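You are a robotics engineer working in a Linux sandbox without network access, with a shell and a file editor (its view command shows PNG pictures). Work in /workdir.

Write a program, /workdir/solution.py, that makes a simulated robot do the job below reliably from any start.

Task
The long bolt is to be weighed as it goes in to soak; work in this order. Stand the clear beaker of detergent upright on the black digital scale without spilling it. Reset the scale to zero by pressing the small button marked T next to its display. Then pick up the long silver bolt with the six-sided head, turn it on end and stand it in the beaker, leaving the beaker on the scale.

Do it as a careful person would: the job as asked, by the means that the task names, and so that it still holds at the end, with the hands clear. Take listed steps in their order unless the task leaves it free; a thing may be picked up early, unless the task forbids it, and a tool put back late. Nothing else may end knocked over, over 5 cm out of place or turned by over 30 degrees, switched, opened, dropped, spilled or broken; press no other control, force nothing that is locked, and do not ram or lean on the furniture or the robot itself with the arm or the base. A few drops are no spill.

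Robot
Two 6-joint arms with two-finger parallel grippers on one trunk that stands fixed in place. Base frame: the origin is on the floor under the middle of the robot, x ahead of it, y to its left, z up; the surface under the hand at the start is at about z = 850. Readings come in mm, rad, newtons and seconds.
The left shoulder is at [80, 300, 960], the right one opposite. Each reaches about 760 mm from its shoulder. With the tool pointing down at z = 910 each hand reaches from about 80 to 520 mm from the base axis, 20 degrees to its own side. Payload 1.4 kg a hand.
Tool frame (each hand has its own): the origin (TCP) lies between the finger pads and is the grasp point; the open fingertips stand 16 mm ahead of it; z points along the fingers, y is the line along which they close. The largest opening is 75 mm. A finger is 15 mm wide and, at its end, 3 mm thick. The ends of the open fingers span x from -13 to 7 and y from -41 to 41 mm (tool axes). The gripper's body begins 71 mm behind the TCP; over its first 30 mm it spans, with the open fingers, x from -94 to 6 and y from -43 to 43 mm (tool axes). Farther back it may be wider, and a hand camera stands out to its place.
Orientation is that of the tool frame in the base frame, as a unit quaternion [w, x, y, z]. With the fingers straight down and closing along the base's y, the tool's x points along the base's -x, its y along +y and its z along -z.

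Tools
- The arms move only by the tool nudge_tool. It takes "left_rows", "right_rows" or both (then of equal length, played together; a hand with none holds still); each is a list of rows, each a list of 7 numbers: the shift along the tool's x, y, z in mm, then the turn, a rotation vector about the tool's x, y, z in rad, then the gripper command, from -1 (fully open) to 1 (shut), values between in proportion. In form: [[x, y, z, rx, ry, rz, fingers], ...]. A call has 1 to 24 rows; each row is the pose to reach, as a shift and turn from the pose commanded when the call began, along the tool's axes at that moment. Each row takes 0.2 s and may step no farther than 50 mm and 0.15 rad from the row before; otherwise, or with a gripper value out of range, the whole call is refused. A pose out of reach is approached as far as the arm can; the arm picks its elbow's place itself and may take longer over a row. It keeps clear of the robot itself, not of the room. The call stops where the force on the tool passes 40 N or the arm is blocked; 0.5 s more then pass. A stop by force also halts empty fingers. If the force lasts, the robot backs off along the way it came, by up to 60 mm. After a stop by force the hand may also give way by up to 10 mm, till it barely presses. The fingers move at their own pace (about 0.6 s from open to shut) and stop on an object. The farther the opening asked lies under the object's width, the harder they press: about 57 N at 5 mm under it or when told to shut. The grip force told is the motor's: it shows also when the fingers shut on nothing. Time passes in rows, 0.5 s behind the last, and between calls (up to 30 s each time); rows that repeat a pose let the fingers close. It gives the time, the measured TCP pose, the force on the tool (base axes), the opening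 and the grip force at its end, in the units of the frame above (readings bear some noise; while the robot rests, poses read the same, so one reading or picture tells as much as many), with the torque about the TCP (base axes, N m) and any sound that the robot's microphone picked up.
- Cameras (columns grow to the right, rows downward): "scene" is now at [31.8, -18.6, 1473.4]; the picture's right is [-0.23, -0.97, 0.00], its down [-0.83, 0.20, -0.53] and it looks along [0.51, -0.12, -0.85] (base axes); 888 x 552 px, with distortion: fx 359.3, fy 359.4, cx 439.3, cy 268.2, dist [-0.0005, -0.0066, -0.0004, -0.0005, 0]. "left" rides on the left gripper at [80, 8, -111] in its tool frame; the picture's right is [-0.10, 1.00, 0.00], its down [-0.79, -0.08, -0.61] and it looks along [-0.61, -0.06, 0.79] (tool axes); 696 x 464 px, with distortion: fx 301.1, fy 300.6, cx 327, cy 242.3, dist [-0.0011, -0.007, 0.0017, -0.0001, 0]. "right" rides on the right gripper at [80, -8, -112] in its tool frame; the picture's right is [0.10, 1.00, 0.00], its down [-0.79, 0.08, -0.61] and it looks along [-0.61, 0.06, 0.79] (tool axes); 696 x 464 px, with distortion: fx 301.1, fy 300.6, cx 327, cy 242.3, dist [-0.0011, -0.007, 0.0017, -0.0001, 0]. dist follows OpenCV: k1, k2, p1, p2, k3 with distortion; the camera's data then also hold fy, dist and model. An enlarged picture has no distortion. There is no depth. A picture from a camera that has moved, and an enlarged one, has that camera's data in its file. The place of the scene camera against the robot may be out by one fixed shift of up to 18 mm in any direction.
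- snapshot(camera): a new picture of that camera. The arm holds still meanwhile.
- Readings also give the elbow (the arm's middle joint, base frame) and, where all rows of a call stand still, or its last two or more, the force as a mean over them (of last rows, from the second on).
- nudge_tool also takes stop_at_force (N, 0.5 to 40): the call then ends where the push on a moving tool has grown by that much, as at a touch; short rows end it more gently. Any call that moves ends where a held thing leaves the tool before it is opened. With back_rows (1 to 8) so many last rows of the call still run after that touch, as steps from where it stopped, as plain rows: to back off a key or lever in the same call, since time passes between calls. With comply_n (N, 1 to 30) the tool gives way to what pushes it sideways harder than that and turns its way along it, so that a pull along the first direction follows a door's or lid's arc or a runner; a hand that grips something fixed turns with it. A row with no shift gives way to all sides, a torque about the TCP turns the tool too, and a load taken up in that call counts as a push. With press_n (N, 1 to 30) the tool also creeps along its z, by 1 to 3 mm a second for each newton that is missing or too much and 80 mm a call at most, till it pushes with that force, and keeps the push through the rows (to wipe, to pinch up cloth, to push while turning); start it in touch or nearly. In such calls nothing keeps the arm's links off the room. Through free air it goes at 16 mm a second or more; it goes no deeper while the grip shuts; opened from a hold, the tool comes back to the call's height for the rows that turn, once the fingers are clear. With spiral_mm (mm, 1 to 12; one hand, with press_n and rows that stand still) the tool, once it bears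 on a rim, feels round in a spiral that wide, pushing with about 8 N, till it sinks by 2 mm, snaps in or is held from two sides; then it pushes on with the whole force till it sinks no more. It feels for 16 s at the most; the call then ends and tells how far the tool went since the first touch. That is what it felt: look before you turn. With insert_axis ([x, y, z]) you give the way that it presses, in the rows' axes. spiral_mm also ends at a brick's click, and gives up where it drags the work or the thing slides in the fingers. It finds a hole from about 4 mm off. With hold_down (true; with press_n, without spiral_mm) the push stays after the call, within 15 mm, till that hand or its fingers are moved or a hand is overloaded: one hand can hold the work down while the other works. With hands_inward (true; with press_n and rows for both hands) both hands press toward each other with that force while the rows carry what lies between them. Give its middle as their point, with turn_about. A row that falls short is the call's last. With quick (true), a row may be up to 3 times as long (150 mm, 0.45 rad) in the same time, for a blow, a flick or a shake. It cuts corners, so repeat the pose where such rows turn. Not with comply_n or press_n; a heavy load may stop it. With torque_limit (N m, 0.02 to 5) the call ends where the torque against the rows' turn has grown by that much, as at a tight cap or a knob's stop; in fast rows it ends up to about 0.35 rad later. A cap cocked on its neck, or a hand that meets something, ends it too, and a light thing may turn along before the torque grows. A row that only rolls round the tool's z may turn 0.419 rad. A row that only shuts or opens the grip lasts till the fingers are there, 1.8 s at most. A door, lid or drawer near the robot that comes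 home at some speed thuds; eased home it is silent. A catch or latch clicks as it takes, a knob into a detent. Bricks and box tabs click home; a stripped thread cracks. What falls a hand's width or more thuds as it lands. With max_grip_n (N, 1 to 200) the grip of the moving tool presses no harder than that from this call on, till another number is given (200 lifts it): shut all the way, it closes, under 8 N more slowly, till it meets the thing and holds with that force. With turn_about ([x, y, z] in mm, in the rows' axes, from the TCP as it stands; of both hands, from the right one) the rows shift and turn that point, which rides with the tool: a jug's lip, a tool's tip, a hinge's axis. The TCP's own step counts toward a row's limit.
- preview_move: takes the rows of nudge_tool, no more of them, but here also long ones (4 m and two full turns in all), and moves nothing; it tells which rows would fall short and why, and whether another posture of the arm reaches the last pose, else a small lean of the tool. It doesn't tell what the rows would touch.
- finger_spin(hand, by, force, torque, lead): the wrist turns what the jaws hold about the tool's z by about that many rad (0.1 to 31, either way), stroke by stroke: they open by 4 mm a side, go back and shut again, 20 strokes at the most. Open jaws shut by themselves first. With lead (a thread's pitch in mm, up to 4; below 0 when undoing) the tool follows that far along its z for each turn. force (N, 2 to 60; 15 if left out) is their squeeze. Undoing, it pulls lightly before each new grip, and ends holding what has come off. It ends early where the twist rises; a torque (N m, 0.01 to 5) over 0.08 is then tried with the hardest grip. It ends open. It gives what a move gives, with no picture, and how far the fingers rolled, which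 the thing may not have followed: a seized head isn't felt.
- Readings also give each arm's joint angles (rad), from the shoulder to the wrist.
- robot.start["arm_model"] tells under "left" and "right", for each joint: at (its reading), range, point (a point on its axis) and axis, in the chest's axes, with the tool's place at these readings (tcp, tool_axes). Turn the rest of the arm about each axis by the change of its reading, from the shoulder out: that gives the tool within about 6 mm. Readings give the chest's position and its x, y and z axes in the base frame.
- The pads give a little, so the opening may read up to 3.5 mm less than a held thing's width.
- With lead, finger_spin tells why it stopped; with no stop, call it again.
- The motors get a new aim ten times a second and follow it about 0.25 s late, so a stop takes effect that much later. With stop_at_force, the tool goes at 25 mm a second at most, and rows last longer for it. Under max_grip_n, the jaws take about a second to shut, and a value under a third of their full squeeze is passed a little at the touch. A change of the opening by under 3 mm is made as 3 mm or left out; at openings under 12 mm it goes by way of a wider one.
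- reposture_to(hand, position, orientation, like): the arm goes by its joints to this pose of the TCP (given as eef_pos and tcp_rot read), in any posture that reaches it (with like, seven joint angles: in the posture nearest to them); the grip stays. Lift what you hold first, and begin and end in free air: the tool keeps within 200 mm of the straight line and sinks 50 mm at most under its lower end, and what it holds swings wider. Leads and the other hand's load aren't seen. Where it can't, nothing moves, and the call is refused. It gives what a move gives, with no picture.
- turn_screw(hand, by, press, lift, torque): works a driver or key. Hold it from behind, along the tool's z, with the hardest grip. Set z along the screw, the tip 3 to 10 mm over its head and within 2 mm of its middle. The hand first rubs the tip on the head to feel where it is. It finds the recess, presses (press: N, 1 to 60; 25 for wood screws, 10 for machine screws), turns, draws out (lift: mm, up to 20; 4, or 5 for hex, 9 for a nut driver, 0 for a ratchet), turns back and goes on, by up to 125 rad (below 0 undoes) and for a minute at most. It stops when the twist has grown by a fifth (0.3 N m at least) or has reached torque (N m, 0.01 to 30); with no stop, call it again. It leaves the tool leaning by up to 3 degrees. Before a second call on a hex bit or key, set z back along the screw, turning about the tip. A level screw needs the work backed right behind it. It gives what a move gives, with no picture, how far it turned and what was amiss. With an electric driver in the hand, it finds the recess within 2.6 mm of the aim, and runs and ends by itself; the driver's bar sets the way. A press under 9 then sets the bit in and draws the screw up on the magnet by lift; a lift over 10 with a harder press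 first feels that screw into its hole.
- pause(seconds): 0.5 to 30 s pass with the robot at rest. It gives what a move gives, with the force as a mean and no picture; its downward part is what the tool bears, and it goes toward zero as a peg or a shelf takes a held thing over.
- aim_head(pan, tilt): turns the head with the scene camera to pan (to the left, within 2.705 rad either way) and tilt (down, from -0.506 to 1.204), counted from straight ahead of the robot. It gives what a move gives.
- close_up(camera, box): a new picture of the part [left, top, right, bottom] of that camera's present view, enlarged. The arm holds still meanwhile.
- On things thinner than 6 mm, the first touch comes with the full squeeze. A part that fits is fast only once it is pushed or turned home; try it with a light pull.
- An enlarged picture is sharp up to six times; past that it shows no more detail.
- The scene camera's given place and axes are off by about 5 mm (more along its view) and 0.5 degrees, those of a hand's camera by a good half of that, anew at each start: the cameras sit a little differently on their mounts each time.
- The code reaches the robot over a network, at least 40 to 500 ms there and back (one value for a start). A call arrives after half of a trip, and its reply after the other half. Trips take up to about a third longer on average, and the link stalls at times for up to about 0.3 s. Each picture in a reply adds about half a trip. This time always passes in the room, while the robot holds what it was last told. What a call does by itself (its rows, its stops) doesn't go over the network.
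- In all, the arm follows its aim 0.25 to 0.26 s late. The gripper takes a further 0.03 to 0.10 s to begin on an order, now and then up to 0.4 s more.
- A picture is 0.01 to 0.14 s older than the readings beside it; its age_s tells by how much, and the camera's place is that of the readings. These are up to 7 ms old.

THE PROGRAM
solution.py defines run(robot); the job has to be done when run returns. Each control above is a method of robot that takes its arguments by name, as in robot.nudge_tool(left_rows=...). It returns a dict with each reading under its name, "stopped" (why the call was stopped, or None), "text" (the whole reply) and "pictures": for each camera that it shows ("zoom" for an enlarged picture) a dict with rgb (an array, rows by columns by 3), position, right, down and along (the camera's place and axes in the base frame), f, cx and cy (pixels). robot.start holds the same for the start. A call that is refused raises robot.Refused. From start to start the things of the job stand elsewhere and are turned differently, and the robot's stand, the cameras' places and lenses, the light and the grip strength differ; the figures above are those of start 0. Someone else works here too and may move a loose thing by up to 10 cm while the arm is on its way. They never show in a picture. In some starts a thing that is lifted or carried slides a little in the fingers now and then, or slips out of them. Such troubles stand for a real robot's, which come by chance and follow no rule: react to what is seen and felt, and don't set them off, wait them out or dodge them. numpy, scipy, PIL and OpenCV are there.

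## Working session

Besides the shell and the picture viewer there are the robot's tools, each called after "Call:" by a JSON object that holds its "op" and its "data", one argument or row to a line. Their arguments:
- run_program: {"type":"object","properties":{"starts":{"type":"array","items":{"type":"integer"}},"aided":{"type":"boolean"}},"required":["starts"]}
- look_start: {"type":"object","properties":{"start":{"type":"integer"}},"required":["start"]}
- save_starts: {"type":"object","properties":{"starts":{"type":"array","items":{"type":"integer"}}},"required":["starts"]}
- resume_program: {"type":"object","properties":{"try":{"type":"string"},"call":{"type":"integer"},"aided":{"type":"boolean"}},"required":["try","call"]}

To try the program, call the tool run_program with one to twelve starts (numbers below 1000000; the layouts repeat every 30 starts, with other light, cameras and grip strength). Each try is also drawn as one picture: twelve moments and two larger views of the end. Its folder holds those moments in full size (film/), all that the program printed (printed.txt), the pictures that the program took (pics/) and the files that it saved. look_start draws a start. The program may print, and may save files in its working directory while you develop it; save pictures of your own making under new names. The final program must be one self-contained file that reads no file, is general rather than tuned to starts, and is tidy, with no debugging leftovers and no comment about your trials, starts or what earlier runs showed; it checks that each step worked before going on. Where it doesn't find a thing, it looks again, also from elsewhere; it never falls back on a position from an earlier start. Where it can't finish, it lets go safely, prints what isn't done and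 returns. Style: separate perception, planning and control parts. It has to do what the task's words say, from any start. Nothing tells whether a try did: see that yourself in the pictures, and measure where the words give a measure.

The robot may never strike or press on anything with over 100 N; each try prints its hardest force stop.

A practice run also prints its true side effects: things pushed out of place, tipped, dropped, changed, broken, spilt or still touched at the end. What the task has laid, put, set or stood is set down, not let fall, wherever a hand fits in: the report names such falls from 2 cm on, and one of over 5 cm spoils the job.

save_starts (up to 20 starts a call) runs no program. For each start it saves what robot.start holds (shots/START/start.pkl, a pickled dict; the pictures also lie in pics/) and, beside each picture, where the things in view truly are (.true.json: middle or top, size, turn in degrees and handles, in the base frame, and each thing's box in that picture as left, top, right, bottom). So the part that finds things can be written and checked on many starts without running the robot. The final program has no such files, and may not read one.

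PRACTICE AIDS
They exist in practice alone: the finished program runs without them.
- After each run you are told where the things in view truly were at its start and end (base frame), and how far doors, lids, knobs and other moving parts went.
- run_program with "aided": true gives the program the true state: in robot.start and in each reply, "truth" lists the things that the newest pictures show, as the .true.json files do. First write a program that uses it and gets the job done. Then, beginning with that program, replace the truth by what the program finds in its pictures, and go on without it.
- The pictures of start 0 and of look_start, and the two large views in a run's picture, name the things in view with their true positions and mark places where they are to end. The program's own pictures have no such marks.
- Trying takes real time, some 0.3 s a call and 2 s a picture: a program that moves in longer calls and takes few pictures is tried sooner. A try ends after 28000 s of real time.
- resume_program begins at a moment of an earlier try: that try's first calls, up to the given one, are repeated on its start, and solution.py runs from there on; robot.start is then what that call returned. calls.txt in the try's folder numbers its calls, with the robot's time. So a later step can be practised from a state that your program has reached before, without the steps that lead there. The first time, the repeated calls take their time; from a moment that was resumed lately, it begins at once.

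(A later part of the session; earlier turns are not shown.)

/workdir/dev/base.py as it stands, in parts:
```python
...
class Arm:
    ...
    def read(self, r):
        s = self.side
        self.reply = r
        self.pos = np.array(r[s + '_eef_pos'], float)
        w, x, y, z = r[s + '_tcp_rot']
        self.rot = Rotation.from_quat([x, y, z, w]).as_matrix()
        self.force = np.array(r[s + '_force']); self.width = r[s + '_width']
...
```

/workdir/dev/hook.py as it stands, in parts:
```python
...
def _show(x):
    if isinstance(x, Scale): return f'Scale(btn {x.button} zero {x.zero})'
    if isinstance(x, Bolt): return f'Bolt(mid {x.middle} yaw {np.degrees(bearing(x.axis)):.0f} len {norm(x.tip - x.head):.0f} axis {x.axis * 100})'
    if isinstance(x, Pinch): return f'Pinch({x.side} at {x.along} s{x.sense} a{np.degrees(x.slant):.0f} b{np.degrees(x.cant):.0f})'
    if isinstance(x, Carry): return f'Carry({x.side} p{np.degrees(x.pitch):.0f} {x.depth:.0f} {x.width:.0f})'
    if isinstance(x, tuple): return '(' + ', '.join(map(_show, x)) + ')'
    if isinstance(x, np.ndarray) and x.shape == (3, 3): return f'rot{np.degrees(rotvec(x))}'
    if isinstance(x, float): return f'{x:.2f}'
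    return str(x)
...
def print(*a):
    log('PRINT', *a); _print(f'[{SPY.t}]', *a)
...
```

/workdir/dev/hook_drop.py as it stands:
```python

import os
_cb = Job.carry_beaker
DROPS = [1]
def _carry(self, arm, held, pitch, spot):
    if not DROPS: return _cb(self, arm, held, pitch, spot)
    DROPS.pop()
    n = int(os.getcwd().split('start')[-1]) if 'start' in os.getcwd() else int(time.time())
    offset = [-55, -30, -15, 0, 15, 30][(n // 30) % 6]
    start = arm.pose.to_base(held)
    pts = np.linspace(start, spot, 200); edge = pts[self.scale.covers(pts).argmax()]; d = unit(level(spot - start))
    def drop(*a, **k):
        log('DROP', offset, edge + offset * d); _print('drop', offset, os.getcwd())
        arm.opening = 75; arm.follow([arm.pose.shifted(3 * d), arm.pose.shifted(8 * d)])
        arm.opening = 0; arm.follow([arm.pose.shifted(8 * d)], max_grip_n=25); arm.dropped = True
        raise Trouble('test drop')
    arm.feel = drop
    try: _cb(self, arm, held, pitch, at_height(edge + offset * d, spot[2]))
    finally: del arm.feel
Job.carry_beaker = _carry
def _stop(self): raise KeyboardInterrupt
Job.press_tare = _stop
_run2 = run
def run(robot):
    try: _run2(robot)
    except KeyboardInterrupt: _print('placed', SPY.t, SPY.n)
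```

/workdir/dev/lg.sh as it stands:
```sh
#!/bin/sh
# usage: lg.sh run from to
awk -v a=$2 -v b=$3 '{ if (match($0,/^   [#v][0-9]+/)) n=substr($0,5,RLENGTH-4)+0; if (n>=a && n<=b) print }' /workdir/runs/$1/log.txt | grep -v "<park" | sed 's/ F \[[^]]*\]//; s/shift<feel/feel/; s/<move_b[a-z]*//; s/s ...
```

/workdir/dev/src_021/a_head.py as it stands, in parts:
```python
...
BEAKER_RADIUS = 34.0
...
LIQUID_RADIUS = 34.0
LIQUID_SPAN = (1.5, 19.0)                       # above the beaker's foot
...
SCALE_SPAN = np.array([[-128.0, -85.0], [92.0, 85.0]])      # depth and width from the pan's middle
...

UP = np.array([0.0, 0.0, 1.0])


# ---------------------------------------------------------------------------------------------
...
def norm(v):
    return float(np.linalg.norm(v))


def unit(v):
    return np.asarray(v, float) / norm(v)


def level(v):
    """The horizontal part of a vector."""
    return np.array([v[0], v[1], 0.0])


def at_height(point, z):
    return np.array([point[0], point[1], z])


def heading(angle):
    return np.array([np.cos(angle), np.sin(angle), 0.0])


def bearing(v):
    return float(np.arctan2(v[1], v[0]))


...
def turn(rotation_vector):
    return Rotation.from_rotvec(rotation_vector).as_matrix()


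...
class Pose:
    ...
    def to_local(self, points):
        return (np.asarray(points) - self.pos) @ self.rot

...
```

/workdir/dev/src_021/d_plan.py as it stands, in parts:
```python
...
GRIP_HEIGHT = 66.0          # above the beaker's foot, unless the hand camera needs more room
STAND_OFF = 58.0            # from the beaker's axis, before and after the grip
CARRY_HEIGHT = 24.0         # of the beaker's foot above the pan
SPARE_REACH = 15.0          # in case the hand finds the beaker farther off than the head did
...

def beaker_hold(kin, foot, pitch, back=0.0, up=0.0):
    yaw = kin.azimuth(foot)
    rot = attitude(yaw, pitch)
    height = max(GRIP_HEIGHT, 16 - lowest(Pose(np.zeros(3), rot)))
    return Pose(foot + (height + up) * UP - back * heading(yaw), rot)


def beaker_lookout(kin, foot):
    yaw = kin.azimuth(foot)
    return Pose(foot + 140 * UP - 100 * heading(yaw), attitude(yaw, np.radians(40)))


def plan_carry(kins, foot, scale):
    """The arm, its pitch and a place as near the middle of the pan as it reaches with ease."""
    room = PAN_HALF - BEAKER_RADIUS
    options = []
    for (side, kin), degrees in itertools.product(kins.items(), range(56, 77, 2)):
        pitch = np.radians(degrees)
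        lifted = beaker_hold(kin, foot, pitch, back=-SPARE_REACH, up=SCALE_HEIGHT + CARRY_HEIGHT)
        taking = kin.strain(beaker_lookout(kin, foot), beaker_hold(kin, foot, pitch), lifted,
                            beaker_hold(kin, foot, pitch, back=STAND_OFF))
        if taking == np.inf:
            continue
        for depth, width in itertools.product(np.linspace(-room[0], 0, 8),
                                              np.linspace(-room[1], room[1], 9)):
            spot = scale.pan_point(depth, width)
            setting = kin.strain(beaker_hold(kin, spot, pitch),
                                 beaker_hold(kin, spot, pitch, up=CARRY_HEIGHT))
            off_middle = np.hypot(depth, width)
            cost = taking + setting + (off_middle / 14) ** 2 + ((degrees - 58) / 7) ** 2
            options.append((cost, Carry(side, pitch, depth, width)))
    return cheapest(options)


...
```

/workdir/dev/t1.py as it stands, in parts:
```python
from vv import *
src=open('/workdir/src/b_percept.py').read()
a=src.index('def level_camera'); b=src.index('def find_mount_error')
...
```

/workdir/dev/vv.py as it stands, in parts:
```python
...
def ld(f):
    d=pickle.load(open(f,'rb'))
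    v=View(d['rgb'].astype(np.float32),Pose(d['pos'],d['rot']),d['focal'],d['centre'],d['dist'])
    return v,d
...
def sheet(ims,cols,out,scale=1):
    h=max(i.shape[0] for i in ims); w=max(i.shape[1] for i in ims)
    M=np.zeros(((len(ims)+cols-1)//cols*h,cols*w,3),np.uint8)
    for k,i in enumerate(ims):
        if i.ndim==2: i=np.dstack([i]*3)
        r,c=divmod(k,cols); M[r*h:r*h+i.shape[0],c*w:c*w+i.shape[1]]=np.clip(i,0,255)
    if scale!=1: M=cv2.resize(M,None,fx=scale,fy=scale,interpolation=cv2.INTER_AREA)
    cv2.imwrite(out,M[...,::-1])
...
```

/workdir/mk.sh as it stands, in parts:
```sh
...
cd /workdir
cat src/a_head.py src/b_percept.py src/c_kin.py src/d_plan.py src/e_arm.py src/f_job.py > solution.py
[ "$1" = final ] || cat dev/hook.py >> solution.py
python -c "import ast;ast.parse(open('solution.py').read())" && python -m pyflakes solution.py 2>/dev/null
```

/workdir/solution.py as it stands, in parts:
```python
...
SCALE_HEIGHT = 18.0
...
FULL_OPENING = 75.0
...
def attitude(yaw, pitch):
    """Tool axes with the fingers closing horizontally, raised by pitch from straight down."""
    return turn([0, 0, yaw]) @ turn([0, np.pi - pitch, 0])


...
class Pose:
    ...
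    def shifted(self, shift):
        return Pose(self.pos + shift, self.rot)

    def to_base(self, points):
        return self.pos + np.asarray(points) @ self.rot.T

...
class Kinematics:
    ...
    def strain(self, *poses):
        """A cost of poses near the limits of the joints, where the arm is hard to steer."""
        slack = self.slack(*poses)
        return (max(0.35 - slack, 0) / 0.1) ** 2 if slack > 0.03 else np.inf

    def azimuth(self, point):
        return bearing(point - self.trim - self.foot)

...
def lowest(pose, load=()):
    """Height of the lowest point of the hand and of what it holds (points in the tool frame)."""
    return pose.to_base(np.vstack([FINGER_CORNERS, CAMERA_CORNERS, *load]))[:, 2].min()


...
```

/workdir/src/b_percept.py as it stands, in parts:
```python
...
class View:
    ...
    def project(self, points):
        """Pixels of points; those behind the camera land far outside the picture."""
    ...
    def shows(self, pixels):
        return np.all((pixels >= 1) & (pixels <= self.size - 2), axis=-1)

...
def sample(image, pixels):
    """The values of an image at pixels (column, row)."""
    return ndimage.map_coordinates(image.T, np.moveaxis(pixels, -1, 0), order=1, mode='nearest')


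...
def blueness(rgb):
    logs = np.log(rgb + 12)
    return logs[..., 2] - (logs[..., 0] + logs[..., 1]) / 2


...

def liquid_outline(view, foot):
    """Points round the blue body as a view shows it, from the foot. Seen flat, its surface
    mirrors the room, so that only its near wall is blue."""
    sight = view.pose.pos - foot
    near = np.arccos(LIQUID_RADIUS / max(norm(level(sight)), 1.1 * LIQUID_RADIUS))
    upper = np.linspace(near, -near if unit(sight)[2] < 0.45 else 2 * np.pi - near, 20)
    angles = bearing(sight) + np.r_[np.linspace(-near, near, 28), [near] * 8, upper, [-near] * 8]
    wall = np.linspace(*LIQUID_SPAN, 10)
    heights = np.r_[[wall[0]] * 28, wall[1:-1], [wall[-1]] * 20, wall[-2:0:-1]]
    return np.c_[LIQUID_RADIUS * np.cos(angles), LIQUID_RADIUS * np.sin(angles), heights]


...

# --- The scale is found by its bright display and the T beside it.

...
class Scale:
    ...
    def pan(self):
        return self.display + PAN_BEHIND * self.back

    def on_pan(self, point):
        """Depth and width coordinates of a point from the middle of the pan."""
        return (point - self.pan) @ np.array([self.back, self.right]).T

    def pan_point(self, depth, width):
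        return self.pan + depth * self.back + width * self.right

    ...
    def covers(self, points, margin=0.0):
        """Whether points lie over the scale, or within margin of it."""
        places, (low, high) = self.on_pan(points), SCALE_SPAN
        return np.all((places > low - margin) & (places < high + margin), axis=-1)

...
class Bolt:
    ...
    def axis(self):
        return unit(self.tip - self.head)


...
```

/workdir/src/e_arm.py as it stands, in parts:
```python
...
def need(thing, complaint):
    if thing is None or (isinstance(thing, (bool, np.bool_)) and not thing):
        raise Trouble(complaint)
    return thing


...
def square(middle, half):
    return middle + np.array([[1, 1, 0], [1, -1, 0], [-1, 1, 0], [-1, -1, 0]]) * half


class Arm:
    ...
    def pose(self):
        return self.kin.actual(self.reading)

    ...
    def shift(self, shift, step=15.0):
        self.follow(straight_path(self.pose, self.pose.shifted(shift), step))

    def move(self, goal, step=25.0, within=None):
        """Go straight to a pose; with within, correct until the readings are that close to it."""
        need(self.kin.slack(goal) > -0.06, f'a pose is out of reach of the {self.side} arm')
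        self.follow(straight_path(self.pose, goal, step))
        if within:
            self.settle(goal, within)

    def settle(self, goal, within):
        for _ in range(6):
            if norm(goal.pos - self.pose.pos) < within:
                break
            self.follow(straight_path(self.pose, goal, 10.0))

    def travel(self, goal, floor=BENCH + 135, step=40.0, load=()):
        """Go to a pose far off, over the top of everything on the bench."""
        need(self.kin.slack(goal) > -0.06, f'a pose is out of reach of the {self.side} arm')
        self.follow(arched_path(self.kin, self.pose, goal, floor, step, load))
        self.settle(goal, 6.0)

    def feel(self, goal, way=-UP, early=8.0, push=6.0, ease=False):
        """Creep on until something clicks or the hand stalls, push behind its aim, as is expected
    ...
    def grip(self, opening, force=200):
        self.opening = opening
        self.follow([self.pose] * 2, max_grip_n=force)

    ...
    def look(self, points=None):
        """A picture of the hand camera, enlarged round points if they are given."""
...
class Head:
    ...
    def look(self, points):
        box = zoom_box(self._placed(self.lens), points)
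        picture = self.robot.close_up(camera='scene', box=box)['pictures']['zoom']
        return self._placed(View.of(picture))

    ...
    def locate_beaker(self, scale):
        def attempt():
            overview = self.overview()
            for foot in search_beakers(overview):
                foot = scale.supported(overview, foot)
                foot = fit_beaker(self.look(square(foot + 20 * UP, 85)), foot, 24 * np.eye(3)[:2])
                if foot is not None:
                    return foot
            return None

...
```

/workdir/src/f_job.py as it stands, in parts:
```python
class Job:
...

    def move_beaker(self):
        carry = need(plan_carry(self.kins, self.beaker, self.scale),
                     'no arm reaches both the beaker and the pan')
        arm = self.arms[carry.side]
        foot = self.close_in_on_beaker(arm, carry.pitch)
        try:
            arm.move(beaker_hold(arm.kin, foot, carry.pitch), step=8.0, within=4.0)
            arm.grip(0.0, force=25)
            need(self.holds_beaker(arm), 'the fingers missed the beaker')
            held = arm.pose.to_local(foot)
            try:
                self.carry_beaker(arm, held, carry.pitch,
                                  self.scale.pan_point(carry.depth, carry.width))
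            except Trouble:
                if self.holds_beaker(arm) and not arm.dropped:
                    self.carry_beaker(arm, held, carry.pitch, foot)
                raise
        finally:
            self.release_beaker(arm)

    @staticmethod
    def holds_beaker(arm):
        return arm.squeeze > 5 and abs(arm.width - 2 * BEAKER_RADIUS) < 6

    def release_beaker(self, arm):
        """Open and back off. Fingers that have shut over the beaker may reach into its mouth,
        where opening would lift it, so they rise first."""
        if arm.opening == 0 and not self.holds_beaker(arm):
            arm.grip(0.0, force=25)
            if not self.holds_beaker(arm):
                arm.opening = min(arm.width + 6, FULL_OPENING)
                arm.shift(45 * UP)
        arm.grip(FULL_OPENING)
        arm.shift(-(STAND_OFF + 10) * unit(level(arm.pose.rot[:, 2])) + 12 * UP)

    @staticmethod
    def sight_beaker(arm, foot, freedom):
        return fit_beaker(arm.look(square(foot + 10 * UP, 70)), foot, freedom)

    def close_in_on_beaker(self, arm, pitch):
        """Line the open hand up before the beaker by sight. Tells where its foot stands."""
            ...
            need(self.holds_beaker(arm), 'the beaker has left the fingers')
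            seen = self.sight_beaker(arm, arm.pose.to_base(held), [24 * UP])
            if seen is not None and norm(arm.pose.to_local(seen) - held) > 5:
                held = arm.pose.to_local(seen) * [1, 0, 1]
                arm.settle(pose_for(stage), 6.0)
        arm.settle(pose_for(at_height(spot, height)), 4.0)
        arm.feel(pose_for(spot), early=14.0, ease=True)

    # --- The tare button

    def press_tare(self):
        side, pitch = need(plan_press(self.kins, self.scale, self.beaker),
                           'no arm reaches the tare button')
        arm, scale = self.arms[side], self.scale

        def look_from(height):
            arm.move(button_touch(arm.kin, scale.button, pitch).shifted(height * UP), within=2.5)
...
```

```bash
cd /workdir && for r in 402 522 426 462 486; do echo "=== $r"; n=$(grep -B3 DROP runs/026_start$r/log.txt | grep -o "^   [#v][0-9]*" | tail -1 | tr -dc 0-9); n=$((10#$n)); bash dev/lg.sh 026_start$r $n $((n+ ( r==402 ? 34 : 12 ) )) | cut -c1-260; done
```

```text
=== 402

 v042 right sight_beaker = fit_beaker [643.7 29. 894.6]
DROP -30 [642.3 28.6 862.4]
 #43 66.4 r 2r [648.5 27. 968.2] p66 w 75.0 0.1 drop<carry_beaker<_carry |T cup [641.0, 29.0, 915.0] y 81.0 tilt 1 [867.0, 963.0]
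 #44 67.9 r 1r [655.9 17.6 971.9] p66 w 68.2 22.2 drop<carry_beaker<_carry |T cup [649.0, 17.0, 916.0] y 76.0 tilt 0 [868.0, 963.0]
 #45 69.3 r 2r [656. 17.9 972. ] p67 w 75.0 0.0 grip<release_beaker |T cup [649.0, 19.0, 915.0] y 76.0 tilt 2 [866.0, 964.0]
 #46 71.5 r 7r [599.2 -13.2 973.1] p66 w 75.0 0.1 shift<release_beaker |T cup [648.0, 35.0, 907.0] y 79.0 tilt 23 [846.0, 967.0]
PRINT Looking again: test drop.
 v050 scene overview
 v051 scene locate_beaker = fit_beaker [662.3 27. 850. ]
 v052 scene see_scale = reads_zero False = plan_carry Carry(right p64 -10 0)
 #53 83.4 r 16r [574.8 -19.7 994.1] p41 w 75.0 0.1 travel<close_in_on_beaker 
 v054 right sight_beaker = fit_beaker [658.2 35.6 858.7]
 #55 86.2 r 7r [610.1 3.3 922.9] p63 w 75.0 0.0 move<close_in_on_beaker 
 #56 87.2 r 1r [606.3 7.9 919. ] p64 w 75.0 0.2 settle<close_in_on_beaker 
 #57 88.2 r 1r [605.9 7. 918.2] p63 w 75.0 0.1 settle<close_in_on_beaker 
 #58 89.2 r 1r [606.6 7.8 919.3] p64 w 75.0 0.0 settle<close_in_on_beaker 
 #59 90.2 r 1r [607.3 7.3 922.4] p64 w 75.0 0.0 settle<close_in_on_beaker 
 v060 right sight_beaker = fit_beaker [658.5 35. 872.1]
 #61 93.5 r 10r [659. 36.3 954.2] p66 w 75.0 0.2 move |T cup [684.0, 52.0, 905.0] y 100.0 tilt 54 [836.0, 974.0]
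 #62 95.3 r 5r [658.9 34.7 937.5] p64 w 75.0 0.0 settle |T cup [707.0, 71.0, 886.0] y 137.0 tilt 89 [834.0, 939.0]
 #63 96.3 r 1r [657.5 35.4 926.7] p63 w 75.0 0.0 settle 
 #64 97.3 r 1r [658.6 34.1 927.5] p64 w 75.0 0.0 settle 
 #65 98.3 r 1r [658.7 35.3 927.3] p64 w 75.0 0.0 settle 
 #66 99.4 r 1r [659.4 33.7 928.1] p64 w 75.0 0.0 settle 
 #67 104.0 r 2r [658.9 35.6 929.1] p64 w 0.0 0.1 grip |T cup [713.0, 71.0, 886.0] y 140.0 tilt 90 [834.0, 937.0]
 #68 105.3 r 2r [658.9 35.6 929.1] p64 w 0.0 0.0 grip<release_beaker 
 #69 107.1 r 5r [658.5 36. 968.9] p64 w 6.0 0.0 shift<release_beaker 
 #70 108.8 r 2r [658.7 36.2 970. ] p64 w 74.5 0.1 grip<release_beaker 
 #71 111.0 r 7r [599. 1.2 981.1] p63 w 74.5 0.1 shift<release_beaker 
PRINT Looking again: the fingers missed the beaker.
 v074 scene overview
 v075 scene locate_beaker = fit_beaker [696.4 123. 850. ]
 v076 scene see_scale = reads_zero True = plan_carry Carry(left p76 -36 -29)
=== 522

 v049 right sight_beaker = fit_beaker [685.2 -15.3 892.9]
DROP 30 [684.2 -15.4 862.4]
 #50 61.1 r 2r [690.9 -17.8 968.5] p66 w 75.1 0.1 drop<carry_beaker<_carry |T cup [681.0, -16.0, 915.0] y 71.0 tilt 0 [868.0, 963.0]
 #51 61.9 r 1r [696.8 -24.9 971.4] p66 w 68.4 22.7 drop<carry_beaker<_carry |T cup [688.0, -26.0, 916.0] y 70.0 tilt 1 [868.0, 964.0]
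 #52 63.1 r 2r [697.3 -25.4 971. ] p66 w 75.1 0.0 grip<release_beaker |T cup [688.0, -26.0, 915.0] y 70.0 tilt 0 [868.0, 963.0]
 #53 65.1 r 7r [638.1 -53.7 972.1] p65 w 75.1 0.2 shift<release_beaker 
PRINT Looking again: test drop.
 v056 scene overview
 v057 scene locate_beaker = fit_beaker [698.1 -20.4 868. ]
 v058 scene see_scale = reads_zero False = plan_carry None
PRINT Looking again: no arm reaches both the beaker and the pan.
 v059 scene overview
 v060 scene locate_beaker = fit_beaker [698.1 -20.4 868. ]
 v061 scene see_scale = reads_zero False = plan_carry None
PRINT Looking again: no arm reaches both the beaker and the pan.
=== 426

 v043 left sight_beaker = fit_beaker [536.3 91.2 892.5]
DROP -15 [537.4 90.9 858.8]
 #44 54.0 l 2r [544.6 85. 969.5] p62 w 75.0 0.1 drop<carry_beaker<_carry |T cup [518.0, 91.0, 906.0] y 90.0 tilt 23 [846.0, 966.0]
 #45 54.9 l 1r [553.5 81.7 972.6] p63 w 59.0 0.0 drop<carry_beaker<_carry 
 #46 56.0 l 2r [554. 81.4 972.7] p63 w 39.0 0.1 grip<release_beaker 
 #47 57.6 l 5r [ 554.5 80.2 1005.4] p61 w 45.0 0.0 shift<release_beaker 
 #48 58.8 l 2r [ 554.6 80.1 1005.5] p61 w 75.0 0.1 grip<release_beaker 
 #49 60.8 l 7r [ 492.5 105.6 1023.4] p62 w 75.0 0.0 shift<release_beaker 
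PRINT Looking again: test drop.
 v051 scene overview
 v052 scene locate_beaker = fit_beaker [538.4 84.3 850. ]
 v053 scene see_scale = reads_zero False = plan_carry Carry(left p60 0 0)
 #54 67.8 l 13r [445.9 122.7 990.1] p41 w 75.0 0.1 travel<close_in_on_beaker 
 v055 left sight_beaker = fit_beaker [527.7 89.6 861.4]
=== 462

 v049 right sight_beaker = fit_beaker [663.4 3.9 890.3]
DROP 0 [664. 3.6 862.5]
 #50 64.2 r 2r [672. 0.4 970. ] p66 w 75.1 0.0 drop<carry_beaker<_carry |T cup [654.0, 0.0, 916.0] y 73.0 tilt 1 [868.0, 964.0]
 #51 65.5 r 1r [679.6 -5.6 977.3] p67 w 51.4 0.2 drop<carry_beaker<_carry |T cup [659.0, -10.0, 915.0] y 66.0 tilt 0 [868.0, 963.0]
 #52 67.2 r 2r [680.8 -5.7 978.7] p67 w 19.2 0.0 grip<release_beaker |T cup [659.0, -12.0, 915.0] y 64.0 tilt 0 [868.0, 963.0]
 #53 68.8 r 5r [ 679.7 -6. 1021.6] p67 w 25.2 0.1 shift<release_beaker |T cup [660.0, -12.0, 915.0] y 64.0 tilt 0 [868.0, 963.0]
 #54 70.6 r 2r [ 680.4 -6.9 1021.8] p67 w 74.7 0.1 grip<release_beaker 
 #55 72.7 r 7r [ 620.7 -36.3 1020. ] p65 w 74.7 0.1 shift<release_beaker 
PRINT Looking again: test drop.
 v057 scene overview
 v058 scene locate_beaker = fit_beaker [665.6 -10.7 868. ]
 v059 scene see_scale = reads_zero False = plan_carry Carry(right p64 -10 0)
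 #60 80.8 r 15r [ 577.1 -57.2 1016. ] p41 w 74.7 0.0 travel<close_in_on_beaker 
 #61 81.6 r 1r [ 575.9 -53.6 1007.2] p40 w 74.7 0.0 settle<travel<close_in_on_beaker 
=== 486

 v048 right sight_beaker = fit_beaker [564. 88.2 891.2]
DROP 15 [563.9 84.6 858.8]
 #49 62.6 r 2r [572.4 87.1 972.5] p62 w 74.9 0.0 drop<carry_beaker<_carry |T cup [551.0, 85.0, 915.0] y 64.0 tilt 0 [868.0, 963.0]
 #50 64.6 r 1r [580.7 85.4 977. ] p63 w 39.1 0.2 drop<carry_beaker<_carry |T cup [556.0, 77.0, 915.0] y 57.0 tilt 0 [868.0, 963.0]
 #51 65.8 r 2r [582. 84.7 978.1] p63 w 15.1 0.0 grip<release_beaker |T cup [558.0, 74.0, 915.0] y 51.0 tilt 0 [868.0, 963.0]
 #52 67.4 r 5r [ 581.7 82.9 1019.1] p63 w 21.1 0.0 shift<release_beaker 
 #53 68.8 r 2r [ 581.3 82.4 1019.5] p62 w 74.9 0.1 grip<release_beaker 
 #54 70.8 r 7r [ 528.8 43.8 1021.5] p61 w 74.9 0.0 shift<release_beaker 
PRINT Looking again: test drop.
 v056 scene overview
 v057 scene locate_beaker = fit_beaker [573. 77.7 850. ]
 v058 scene see_scale = reads_zero False = plan_carry Carry(left p60 -5 0)
 #59 78.8 l 13r [481.5 120.4 988.5] p41 w 74.9 0.1 travel<close_in_on_beaker 
 v060 left sight_beaker = fit_beaker [564.3 74.3 862. ]
```

```bash
cd /workdir && ls runs/026_start426/v0[56]* runs/026_start486/v06*; bash dev/lg.sh 026_start426 55 80 | cut -c1-220; bash dev/lg.sh 026_start486 60 75 | cut -c1-220; cd dev; python - <<'E'
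from vv import *
fs=['402/v051','402/v054','402/v060','426/v052','426/v055']+['426/'+os.path.basename(f)[:-4] for f in sorted(glob.glob('/workdir/runs/026_start426/v0[56]*')) if int(f[-7:-4])>55][:1]
ims=[cv2.resize(ld(f'/workdir/runs/026_start{f}.pkl')[0].rgb,(660,430),interpolation=cv2.INTER_AREA) for f in fs]
sheet(ims,3,'/workdir/view/m.png',0.75)
E
```

```text
runs/026_start426/v051.pkl
runs/026_start426/v052.pkl
runs/026_start426/v053.pkl
runs/026_start426/v055.pkl
runs/026_start426/v058.pkl
runs/026_start426/v060.pkl
runs/026_start426/v062.pkl
runs/026_start486/v060.pkl
runs/026_start486/v066.pkl
runs/026_start486/v069.pkl

 v055 left sight_beaker = fit_beaker [527.7 89.6 861.4]
 #56 70.0 l 6r [475.5 111.2 932.4] p60 w 75.0 0.1 move<close_in_on_beaker 
 #57 70.9 l 1r [473.7 112.1 926.2] p60 w 75.0 0.0 settle<close_in_on_beaker 
 v058 left sight_beaker = fit_beaker [529.8 94.6 854.7]
 #59 71.8 l 1r [476.4 115.6 924.2] p60 w 75.0 0.0 move<close_in_on_beaker 
 v060 left sight_beaker = fit_beaker [530.4 95.9 854. ]
 #61 72.8 l 1r [476.8 116. 923.8] p60 w 75.0 0.0 move<close_in_on_beaker 
 v062 left sight_beaker = fit_beaker [530.7 96.6 853.3]
 #63 73.7 l 1r [477.1 116.7 923.4] p61 w 75.0 0.1 move<close_in_on_beaker 
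 #64 74.5 l 1r [477. 116.7 923.2] p61 w 75.0 0.0 settle<close_in_on_beaker 
 #65 75.3 l 1r [477.2 116.3 923.2] p61 w 75.0 0.1 settle<close_in_on_beaker 
 #66 76.1 l 1r [477.5 115.8 922.9] p61 w 75.0 0.1 settle<close_in_on_beaker 
 #67 76.9 l 1r [477.6 116. 922.8] p60 w 75.0 0.0 settle<close_in_on_beaker 
 #68 77.7 l 1r [477.6 116.2 922.8] p60 w 75.0 0.0 settle<close_in_on_beaker 
 #69 78.5 l 1r [477.9 116.7 922.6] p60 w 75.0 0.1 settle<close_in_on_beaker 
 v070 left sight_beaker = fit_beaker [531.5 98.5 852.7]
 #71 81.3 l 10r [527.4 116.3 901.8] p57 w 75.0 0.2 move |T cup [529.0, 112.0, 907.0] y 149.0 tilt 24 [848.0, 966.0]
 #72 82.9 l 5r [532.4 106.3 912.1] p58 w 75.0 0.0 settle 
 #73 84.2 l 4r [531.5 101.2 913.8] p59 w 75.0 0.1 settle |T cup [527.0, 109.0, 907.0] y 148.0 tilt 25 [845.0, 968.0]
 #74 85.1 l 1r [532.2 97.1 918.4] p60 w 75.0 0.1 settle |T cup [526.0, 106.0, 907.0] y 145.0 tilt 25 [844.0, 970.0]
 #75 86.7 l 2r [533.2 96.2 920.3] p61 w 66.6 22.0 grip |T cup [524.0, 103.0, 907.0] y 143.0 tilt 24 [844.0, 970.0]
 #76 88.5 l 6r [525.7 98.6 940.4] p57 w 66.4 20.4 move<carry_beaker<_carry |T cup [515.0, 105.0, 927.0] y 143.0 tilt 21 [866.0, 988.0]
 #77 90.1 l 5r [531. 94.4 956.9] p59 w 66.4 20.7 settle<carry_beaker |T cup [521.0, 101.0, 943.0] y 143.0 tilt 23 [881.0, 1005.0]
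 v078 left sight_beaker = fit_beaker [527.5 97.2 899.8]
 #79 91.0 l 1r [537.7 94.5 963.1] p61 w 66.4 20.6 settle<carry_beaker<_carry |T cup [527.0, 98.0, 950.0] y 143.0 tilt 25 [887.0, 1012.0]
 #80 92.4 l 4r [535.2 96.1 954.3] p61 w 66.4 20.5 settle<carry_beaker<_carry |T cup [525.0, 100.0, 941.0] y 143.0 tilt 25 [879.0, 1004.0]

 v060 left sight_beaker = fit_beaker [564.3 74.3 862. ]
 #61 81.0 l 6r [512.4 95.3 936.9] p60 w 74.9 0.1 move<close_in_on_beaker 
 #62 81.9 l 1r [511.7 96.9 924.7] p60 w 74.9 0.1 settle<close_in_on_beaker 
 #63 82.7 l 1r [511.7 97.4 924.9] p60 w 74.9 0.1 settle<close_in_on_beaker 
 #64 83.6 l 1r [510.7 97.8 923.8] p59 w 74.9 0.0 settle<close_in_on_beaker 
 #65 84.4 l 1r [509.5 97.8 927. ] p60 w 74.9 0.1 settle<close_in_on_beaker 
 v066 left sight_beaker = fit_beaker [567.3 81. 869.4]
 #67 85.4 l 1r [511.2 103.8 927.2] p59 w 74.9 0.1 move<close_in_on_beaker 
 #68 86.2 l 1r [513.2 104.9 930.7] p60 w 74.9 0.1 settle<close_in_on_beaker 
 v069 left sight_beaker = fit_beaker [567. 80.3 869.1]
 #70 89.0 l 10r [567.6 80.5 948.1] p62 w 74.9 0.1 move |T cup [569.0, 72.0, 915.0] y 70.0 tilt 0 [868.0, 963.0]
 #71 90.6 l 4r [567.3 80.1 934.7] p60 w 74.9 0.0 settle 
 #72 91.8 l 2r [567.5 80.7 934.7] p60 w 73.0 22.7 grip 
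 #73 93.5 l 5r [563.6 82. 937. ] p57 w 73.0 22.7 move<carry_beaker<_carry |T cup [565.0, 74.0, 917.0] y 70.0 tilt 2 [868.0, 966.0]
 #74 95.1 l 5r [565.3 82.2 949.7] p58 w 73.0 22.4 settle<carry_beaker |T cup [567.0, 75.0, 929.0] y 70.0 tilt 1 [880.0, 977.0]
 #75 96.5 l 4r [566.7 81.4 959.8] p60 w 73.0 22.5 settle<carry_beaker |T cup [569.0, 73.0, 939.0] y 70.0 tilt 0 [891.0, 987.0]
```

View /workdir/view/m.png

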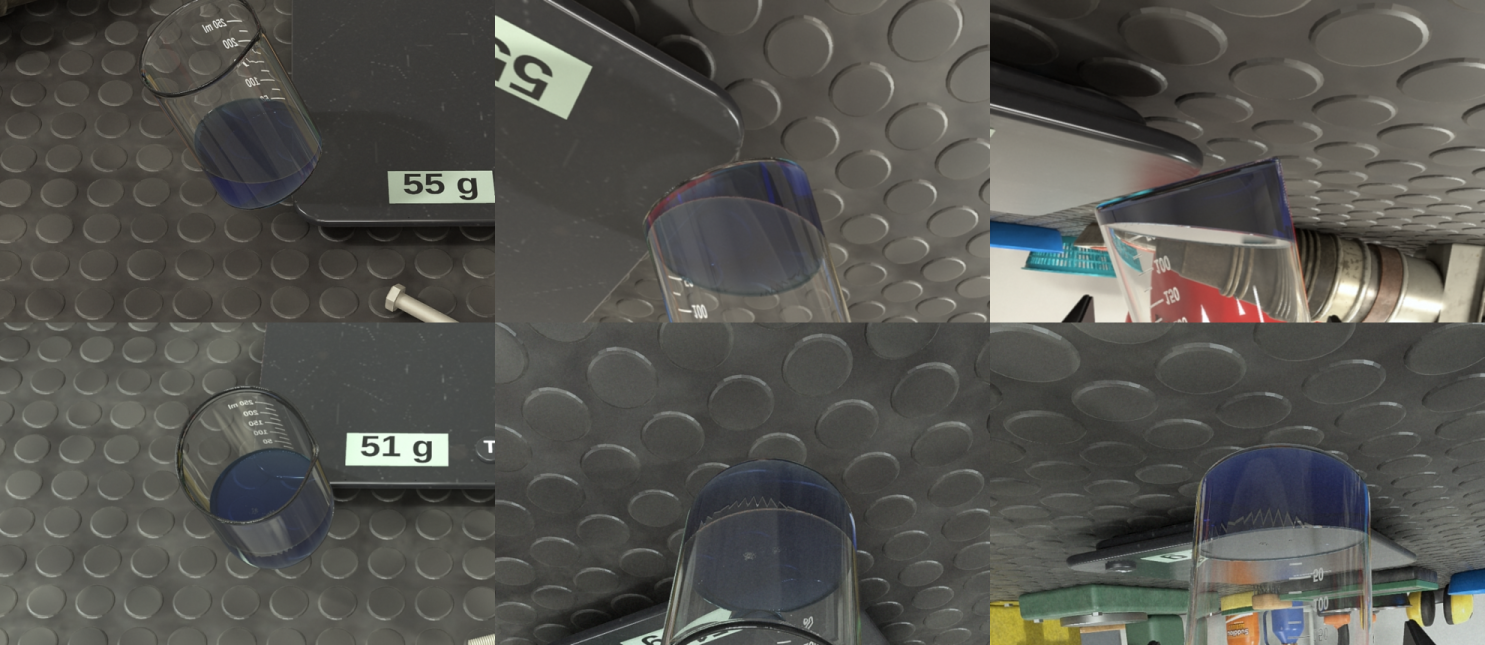

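```bash
cd /workdir && python - <<'E'
def sub(path, old, new):
    s = open(path).read()
    assert s.count(old) == 1, (path, old, s.count(old))
    open(path, 'w').write(s.replace(old, new))
s = open('src/b_percept.py').read()
a, b = s.index('def liquid_outline'), s.index('# --- The scale is found')
s = s[:a] + '''def liquid_outline(view, beaker):
    """Points round the blue body as a view shows it, from the foot. Seen flat, its surface
    mirrors the room, so that only its near wall is blue."""
    sight = beaker.to_local(view.pose.pos)
    flat = unit(view.pose.pos - beaker.pos)[2] < 0.45
    near = np.arccos(LIQUID_RADIUS / max(norm(level(sight)), 1.1 * LIQUID_RADIUS))
    upper = np.linspace(near, -near if flat else 2 * np.pi - near, 20)
    angles = bearing(sight) + np.r_[np.linspace(-near, near, 28), [near] * 8, upper, [-near] * 8]
    ring = LIQUID_RADIUS * np.array([heading(angle) for angle in angles]) @ beaker.rot.T
    (floor, surface), axis = LIQUID_SPAN, beaker.rot[:, 2]
    depths = np.maximum(surface - floor - ring[:, 2] / axis[2], 2.0)
    wall = np.linspace(0, 1, 10)[1:-1]
    return ring + np.outer(floor + depths * np.r_[[0] * 28, wall, [1] * 20, wall[::-1]], axis)


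def fit_beaker(view, guess, freedom, leans=UPRIGHT):
    """The beaker's pose from the outline of the detergent. Its foot is sought round a guess, up
    to as far as each of the vectors in freedom leads, either way; its lean is one of leans."""
    grain = view.focal[0] / norm(guess - view.pose.pos)      # pixels to the mm
    blues = {step: blueness(cv2.GaussianBlur(view.rgb, (0, 0), 0.5 * step * grain))
             for step in (2.0, 0.7)}

    def fit(lean):
        outline = liquid_outline(view, Pose(guess, lean))
        pixels = view.project(guess + outline)
        tangents = np.roll(pixels, -1, 0) - np.roll(pixels, 1, 0)
        inward = tangents[:, ::-1] * [1, -1] / np.linalg.norm(tangents, axis=1, keepdims=True)
        inward *= np.sign(((pixels.mean(0) - pixels) * inward).sum())
        spans = np.linalg.norm(freedom, axis=1)
        axes, foot, best = np.array(freedom) / spans[:, None], guess, []
        for step, blue in blues.items():
            steps = np.meshgrid(*(np.arange(-span, span + step / 2, step) for span in spans))
            feet = foot + np.stack(steps, -1).reshape(-1, len(axes)) @ axes
            pixels = view.project(feet[:, None] + outline)
            probe = (step + 0.5) * grain * inward
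            contrast = sample(blue, pixels + probe) - sample(blue, pixels - probe)
            shown = view.shows(pixels)
            scores = (np.tanh(contrast / 0.12) * shown).sum(1) / np.maximum(shown.sum(1), 32)
            foot, spans = feet[scores.argmax()], np.full(len(axes), 2.8)
            best.append(scores.max())
        return best, Pose(foot, lean)

    best, beaker = max(map(fit, leans), key=lambda found: sum(found[0]))
    return beaker if max(best) > 0.35 else None


def possible_leans(scale, foot):
    """A beaker that has slipped from the fingers may have come to lean on the scale's edge."""
    if not scale.covers(foot, 1.5 * BEAKER_RADIUS) or scale.covers(foot, -20):
        return UPRIGHT
    away = bearing(foot - scale.pan_point(*np.clip(scale.on_pan(foot), *(0.75 * SCALE_SPAN))))
    return UPRIGHT + [turn(tilt * heading(away + np.pi / 2 + aside)) for tilt, aside in
                      itertools.product(np.radians([16, 22, 28]), np.radians(range(-60, 61, 20)))]


''' + s[b:]
open('src/b_percept.py', 'w').write(s)
sub('src/a_head.py', '''UP = np.array([0.0, 0.0, 1.0])
''', '''UP = np.array([0.0, 0.0, 1.0])
UPRIGHT = [np.eye(3)]
''')
E
cat > dev/t_lean.py <<'E'
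from vv import *
from multiprocessing import Pool
ALL = UPRIGHT + [turn(t * heading(a)) for t in np.radians([16, 22, 28]) for a in np.radians(range(0, 360, 20))]
def one(f):
    v, d = ld(f)
    if d['tag'] != 'sight_beaker': return None
    if d['arms'][d['kind']][2] < 74: return None
    tool = Pose(d['tcp'], d['tool']); pitch = np.degrees(np.arccos(-d['tool'][2, 2]))
    ahead = unit(level(d['tool'][:, 2]))
    if pitch < 48:
        guess, freedom = at_height(d['tcp'] + 100 * ahead, d['tcp'][2] - 140), np.diag([16, 16, 14])
    else:
        guess, freedom = at_height(d['tcp'] + 58 * ahead, d['tcp'][2] - 66), [20 * d['tool'][:, 1], 14 * UP]
    t = time.time()
    b = fit_beaker(v, guess, freedom, ALL)
    c = d['truth'].get('cup of bath detergent', {})
    return f[14:], round(pitch), None if b is None else (b.pos.round(), round(np.degrees(np.arccos(min(b.rot[2, 2], 1)))), round(np.degrees(bearing(b.rot[:, 2])))), c.get('centre'), c.get('tilt'), round(time.time() - t, 1)
if __name__ == '__main__':
    R = [o for o in Pool(8).map(one, sorted(glob.glob(f'/workdir/runs/{sys.argv[1]}/v*.pkl'))) if o]
    print(len(R), 'views')
    for r in R:
        if r[2] is None or r[2][1] or (r[4] or 0) > 5:
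            if (r[4] or 0) < 60: print(*r)
E
cd dev; nproc; python t_lean.py '026*' 2>&1 | tail -40; python t_lean.py '0[12][2-9]_start[13]*' 2>&1 | tail -40
```

```text
2
52 views
026_start366/v057.pkl 41 (array([510., 111., 844.]), 16, 130) [494.0, 111.0, 897.0] 0 12.8
026_start366/v062.pkl 60 (array([500., 122., 840.]), 16, 10) [494.0, 111.0, 897.0] 0 1.6
026_start402/v054.pkl 41 (array([657.,  29., 861.]), 16, 110) [648.0, 35.0, 907.0] 23 13.2
026_start402/v060.pkl 64 (array([662.,  28., 862.]), 22, 90) [648.0, 35.0, 907.0] 23 1.4
026_start426/v055.pkl 41 (array([533.,  87., 864.]), 22, 150) [518.0, 91.0, 906.0] 23 13.9
026_start426/v058.pkl 60 (array([530.,  96., 863.]), 16, -170) [518.0, 91.0, 906.0] 23 1.3
026_start426/v060.pkl 60 (array([529.,  91., 863.]), 16, 170) [518.0, 91.0, 906.0] 23 1.4
026_start426/v062.pkl 60 (array([529.,  91., 862.]), 16, 170) [518.0, 91.0, 906.0] 23 1.5
026_start426/v070.pkl 60 (array([531.,  92., 861.]), 16, 170) [518.0, 91.0, 906.0] 23 1.5
54 views
014_start102/v029.pkl 41 (array([571., 143., 835.]), 16, 30) [563.0, 130.0, 897.0] 0 14.5
019_start110/v029.pkl 41 (array([554., 308., 851.]), 22, 150) [552.0, 308.0, 897.0] 0 14.9
019_start114/v060.pkl 41 (array([512., 213., 849.]), 16, 170) [501.0, 217.0, 897.0] 0 13.9
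026_start366/v057.pkl 41 (array([510., 111., 844.]), 16, 130) [494.0, 111.0, 897.0] 0 3.4
026_start366/v062.pkl 60 (array([500., 122., 840.]), 16, 10) [494.0, 111.0, 897.0] 0 0.3
```

```bash
cd /workdir && cat > dev/t_lean2.py <<'E'
from vv import *
from multiprocessing import Pool
src = open('/workdir/src/b_percept.py').read()
a, b = src.index('def fit_beaker'), src.index('def possible_leans')
exec(src[a:b].replace("best, beaker = max(map(fit, leans), key=lambda found: sum(found[0]))", "return [fit(l) for l in leans]\n    best = 0"))
ALL = UPRIGHT + [turn(t * heading(a)) for t in np.radians([17, 24]) for a in np.radians(range(0, 360, 30))]
def one(f):
    v, d = ld(f)
    if d['tag'] != 'sight_beaker': return None
    if d['arms'][d['kind']][2] < 74: return None
    c = d['truth'].get('cup of bath detergent', {})
    if (c.get('tilt') or 0) > 60: return None
    pitch = np.degrees(np.arccos(-d['tool'][2, 2]))
    ahead = unit(level(d['tool'][:, 2]))
    if pitch < 48:
        guess, freedom = at_height(d['tcp'] + 100 * ahead, d['tcp'][2] - 140), np.diag([12, 12, 12])
    else:
        guess, freedom = at_height(d['tcp'] + 58 * ahead, d['tcp'][2] - 66), [20 * d['tool'][:, 1], 14 * UP]
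    R = fit_beaker(v, guess, freedom, ALL)
    u = R[0]; l = max(R[1:], key=lambda r: sum(r[0]))
    return f[14:], round(pitch), 'true', c.get('tilt'), 'up', np.round(np.array(u[0]) * 100), round(u[1].pos[2]), 'lean', np.round(np.array(l[0]) * 100), round(l[1].pos[2]), round(np.degrees(np.arccos(l[1].rot[2, 2]))), round(np.degrees(bearing(l[1].rot[:, 2]))), sum(l[0]) - sum(u[0])
if __name__ == '__main__':
    R = [o for o in Pool(2).map(one, sorted(glob.glob(f'/workdir/runs/{sys.argv[1]}/v*.pkl'))) if o]
    print(len(R), 'views')
    for r in sorted(R, key=lambda r: (r[1] < 48, -r[-1])):
        if r[-1] > -0.08 or (r[3] or 0) > 5: print(*r[:-1], round(r[-1], 2))
E
cd dev; python t_lean2.py '0[12]*' 2>&1 | tail -60
```

```text
140 views
026_start402/v060.pkl 64 true 23 up [35. 27.] 872 lean [65. 59.] 867 17 120 0.61
026_start426/v060.pkl 60 true 23 up [61. 37.] 861 lean [72. 61.] 863 17 180 0.35
026_start426/v070.pkl 60 true 23 up [60. 42.] 853 lean [72. 62.] 862 17 180 0.31
026_start426/v058.pkl 60 true 23 up [58. 45.] 855 lean [70. 61.] 863 17 180 0.28
026_start426/v062.pkl 60 true 23 up [64. 45.] 853 lean [75. 60.] 862 17 180 0.26
026_start366/v062.pkl 60 true 0 up [57. 63.] 852 lean [67. 56.] 840 17 0 0.03
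026_start366/v060.pkl 60 true 0 up [66. 62.] 851 lean [66. 59.] 840 17 0 -0.04
022_start306/v055.pkl 60 true 0 up [70. 62.] 850 lean [72. 54.] 840 17 0 -0.07
026_start402/v054.pkl 41 true 23 up [53. 31.] 858 lean [75. 69.] 859 17 120 0.6
026_start426/v055.pkl 41 true 23 up [62. 48.] 862 lean [68. 64.] 864 24 150 0.22
014_start102/v029.pkl 41 true 0 up [74. 61.] 845 lean [75. 68.] 837 17 30 0.07
026_start366/v057.pkl 41 true 0 up [72. 55.] 842 lean [74. 60.] 845 17 150 0.07
019_start110/v029.pkl 41 true 0 up [85. 65.] 850 lean [85. 71.] 851 24 150 0.06
012_start20/v028.pkl 41 true 0 up [80. 64.] 851 lean [83. 66.] 849 24 150 0.05
019_start114/v060.pkl 41 true 0 up [84. 66.] 851 lean [81. 69.] 848 24 180 0.01
012_start25/v028.pkl 41 true 0 up [80. 63.] 849 lean [79. 64.] 848 17 180 -0.0
019_start111/v030.pkl 41 true 0 up [83. 65.] 845 lean [81. 63.] 849 17 180 -0.03
026_start486/v060.pkl 41 true 0 up [65. 57.] 861 lean [63. 52.] 854 17 -30 -0.07
```

```bash
cd /workdir && python - <<'E'
def sub(path, old, new):
    s = open(path).read()
    assert s.count(old) == 1, (path, old, s.count(old))
    open(path, 'w').write(s.replace(old, new))
sub('src/b_percept.py', '''    best, beaker = max(map(fit, leans), key=lambda found: sum(found[0]))
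    return beaker if max(best) > 0.35 else None
''', '''    best, beaker = max(map(fit, leans),         # a lean has to fit clearly better than none
                       key=lambda found: sum(found[0]) - 0.14 * (found[1].rot[2, 2] < 0.99))
    return beaker if max(best) > 0.35 else None
''')
sub('src/b_percept.py', '''    return UPRIGHT + [turn(tilt * heading(away + np.pi / 2 + aside)) for tilt, aside in
                      itertools.product(np.radians([16, 22, 28]), np.radians(range(-60, 61, 20)))]
''', '''    return UPRIGHT + [turn(np.radians(tilt) * heading(away + np.radians(aside)))
                      for tilt, aside in itertools.product(range(16, 29, 4), range(15, 166, 15))]
''')
sub('src/e_arm.py', '''                foot = fit_beaker(self.look(square(foot + 20 * UP, 85)), foot, 24 * np.eye(3)[:2])
                if foot is not None:
                    return foot
''', '''                seen = fit_beaker(self.look(square(foot + 20 * UP, 85)), foot, 24 * np.eye(3)[:2])
                if seen is not None:
                    return seen.pos
''')
sub('src/d_plan.py', '''def beaker_hold(kin, foot, pitch, back=0.0, up=0.0):
    yaw = kin.azimuth(foot)
    rot = attitude(yaw, pitch)
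    height = max(GRIP_HEIGHT, 16 - lowest(Pose(np.zeros(3), rot)))
    return Pose(foot + (height + up) * UP - back * heading(yaw), rot)
''', '''def beaker_hold(kin, foot, pitch, back=0.0, up=0.0, axis=UP):
    """The hand at the beaker, rolled with it if its axis leans to one side."""
    yaw = kin.azimuth(foot)
    roll = np.arcsin(axis @ heading(yaw - np.pi / 2))
    rot = turn(roll * heading(yaw)) @ attitude(yaw, pitch)
    height = max(GRIP_HEIGHT, 16 - lowest(Pose(np.zeros(3), rot)))
    return Pose(foot + height * axis + up * UP - back * heading(yaw), rot)
''')
sub('src/d_plan.py', '''        lifted = beaker_hold(kin, foot, pitch, back=-SPARE_REACH, up=SCALE_HEIGHT + CARRY_HEIGHT)
        taking = kin.strain(beaker_lookout(kin, foot), beaker_hold(kin, foot, pitch), lifted,
                            beaker_hold(kin, foot, pitch, back=STAND_OFF))
        if taking == np.inf:
            continue
''', '''        lifted = at_height(foot, scale.pan[2] + CARRY_HEIGHT)
        poses = (beaker_lookout(kin, foot), beaker_hold(kin, foot, pitch, back=STAND_OFF),
                 beaker_hold(kin, foot, pitch), beaker_hold(kin, lifted, pitch))
        if kin.strain(*poses) == np.inf:
            continue
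        taking = min(kin.strain(*poses, beaker_hold(kin, lifted, pitch, back=-SPARE_REACH)),
                     kin.strain(*poses) + 30)
''')
s = open('src/f_job.py').read()
a, b = s.index('    def move_beaker'), s.index('    # --- The tare button')
s = s[:a] + '''    def move_beaker(self):
        carry = need(plan_carry(self.kins, self.beaker, self.scale),
                     'no arm reaches both the beaker and the pan')
        arm = self.arms[carry.side]
        beaker = self.close_in_on_beaker(arm, carry.pitch)
        try:
            arm.move(beaker_hold(arm.kin, beaker.pos, carry.pitch, axis=beaker.rot[:, 2]),
                     step=8.0, within=4.0)
            arm.grip(0.0, force=25)
            need(self.holds_beaker(arm), 'the fingers missed the beaker')
            held = Pose(arm.pose.to_local(beaker.pos), arm.pose.rot.T @ beaker.rot)
            try:
                self.carry_beaker(arm, held, carry.pitch,
                                  self.scale.pan_point(carry.depth, carry.width))
            except Trouble:
                if self.holds_beaker(arm) and not arm.dropped:
                    self.carry_beaker(arm, held, carry.pitch, beaker.pos)
                raise
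        finally:
            self.release_beaker(arm)

    @staticmethod
    def sight_beaker(arm, foot, freedom, leans):
        return fit_beaker(arm.look(square(foot + 10 * UP, 70)), foot, freedom, leans)

    @staticmethod
    def holds_beaker(arm):
        return arm.squeeze > 5 and abs(arm.width - 2 * BEAKER_RADIUS) < 7

    def close_in_on_beaker(self, arm, pitch):
        """Line the open hand up before the beaker by sight. Tells how the beaker stands."""
        leans = possible_leans(self.scale, self.beaker)
        arm.travel(beaker_lookout(arm.kin, self.beaker))
        beaker = need(self.sight_beaker(arm, self.beaker, np.diag([30, 30, 12]), leans),
                      'the beaker is no longer where it was')
        need(norm(level(beaker.pos - self.beaker)) < 25, 'the beaker has been moved')
        for _ in range(4):
            foot = beaker.pos
            arm.move(beaker_hold(arm.kin, foot, pitch, back=STAND_OFF, axis=beaker.rot[:, 2]),
                     within=3.0)
            seen = need(self.sight_beaker(arm, foot, [20 * arm.pose.rot[:, 1], 12 * UP], leans),
                        'the beaker is no longer where it was')
            need(norm(level(seen.pos - foot)) < 16, 'the beaker has been moved')
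            beaker = seen.shifted((foot[2] - seen.pos[2]) / 2 * UP)
            if abs(arm.pose.to_local(beaker.to_base(GRIP_HEIGHT * UP))[1]) < 2.0:
                break
        return beaker

    def carry_beaker(self, arm, held, pitch, spot):
        """Take the beaker, whose pose in the tool frame is held, to a spot and set it down.
        Stage by stage, the hand camera checks where it sits in the fingers."""
        def pose_for(foot):
            rot = attitude(arm.kin.azimuth(foot), pitch)
            dip = BEAKER_RADIUS * norm(level(rot @ held.rot[:, 2]))
            return Pose(foot + dip * UP - rot @ held.pos, rot)

        height = self.scale.pan[2] + CARRY_HEIGHT
        start = at_height(arm.pose.to_base(held.pos), height)
        stages = int(np.ceil(norm(level(spot - start)) / 90))
        for stage in np.linspace(start, at_height(spot, height), stages + 1):
            arm.move(pose_for(stage), step=12.0, within=6.0)
            need(self.holds_beaker(arm), 'the beaker has left the fingers')
            foot = arm.pose.to_base(held.pos)
            seen = self.sight_beaker(arm, foot, [24 * UP], [arm.pose.rot @ held.rot])
            if seen is not None and norm(seen.pos - foot) > 5:
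                held = replace(held, pos=arm.pose.to_local(seen.pos) * [1, 0, 1])
                arm.settle(pose_for(stage), 6.0)
        arm.settle(pose_for(at_height(spot, height)), 4.0)
        arm.feel(pose_for(spot), early=14.0, ease=True)

    def release_beaker(self, arm):
        """Open and back off. Fingers that have shut over the beaker may reach into its mouth,
        where opening would lift it, so they rise first."""
        if arm.opening == 0 and not self.holds_beaker(arm):
            arm.grip(0.0, force=25)
            if not self.holds_beaker(arm):
                arm.opening = min(arm.width + 6, FULL_OPENING)
                arm.shift(45 * UP)
        arm.grip(FULL_OPENING)
        arm.shift(-(STAND_OFF + 10) * unit(level(arm.pose.rot[:, 2])) + 12 * UP)

''' + s[b:]
open('src/f_job.py', 'w').write(s)
sub('dev/hook_drop.py', 'start = arm.pose.to_base(held)', 'start = arm.pose.to_base(held.pos)')
sub('dev/hook_drop.py', '[-55, -30, -15, 0, 15, 30]', '[-35, -28, -20, -12, -4, 30]')
sub('dev/hook.py', "    if isinstance(x, tuple): return", "    if isinstance(x, Pose): return f'{x.pos} tilt {np.degrees(np.arccos(min(x.rot[2, 2], 1))):.0f} to {np.degrees(bearing(x.rot[:, 2])):.0f}'\n    if isinstance(x, tuple): return")
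E
./mk.sh; cat dev/hook_drop.py >> solution.py; python -c "import ast;ast.parse(open('solution.py').read())"; awk 'length>100' src/*.py
```

```text
(no output)
```

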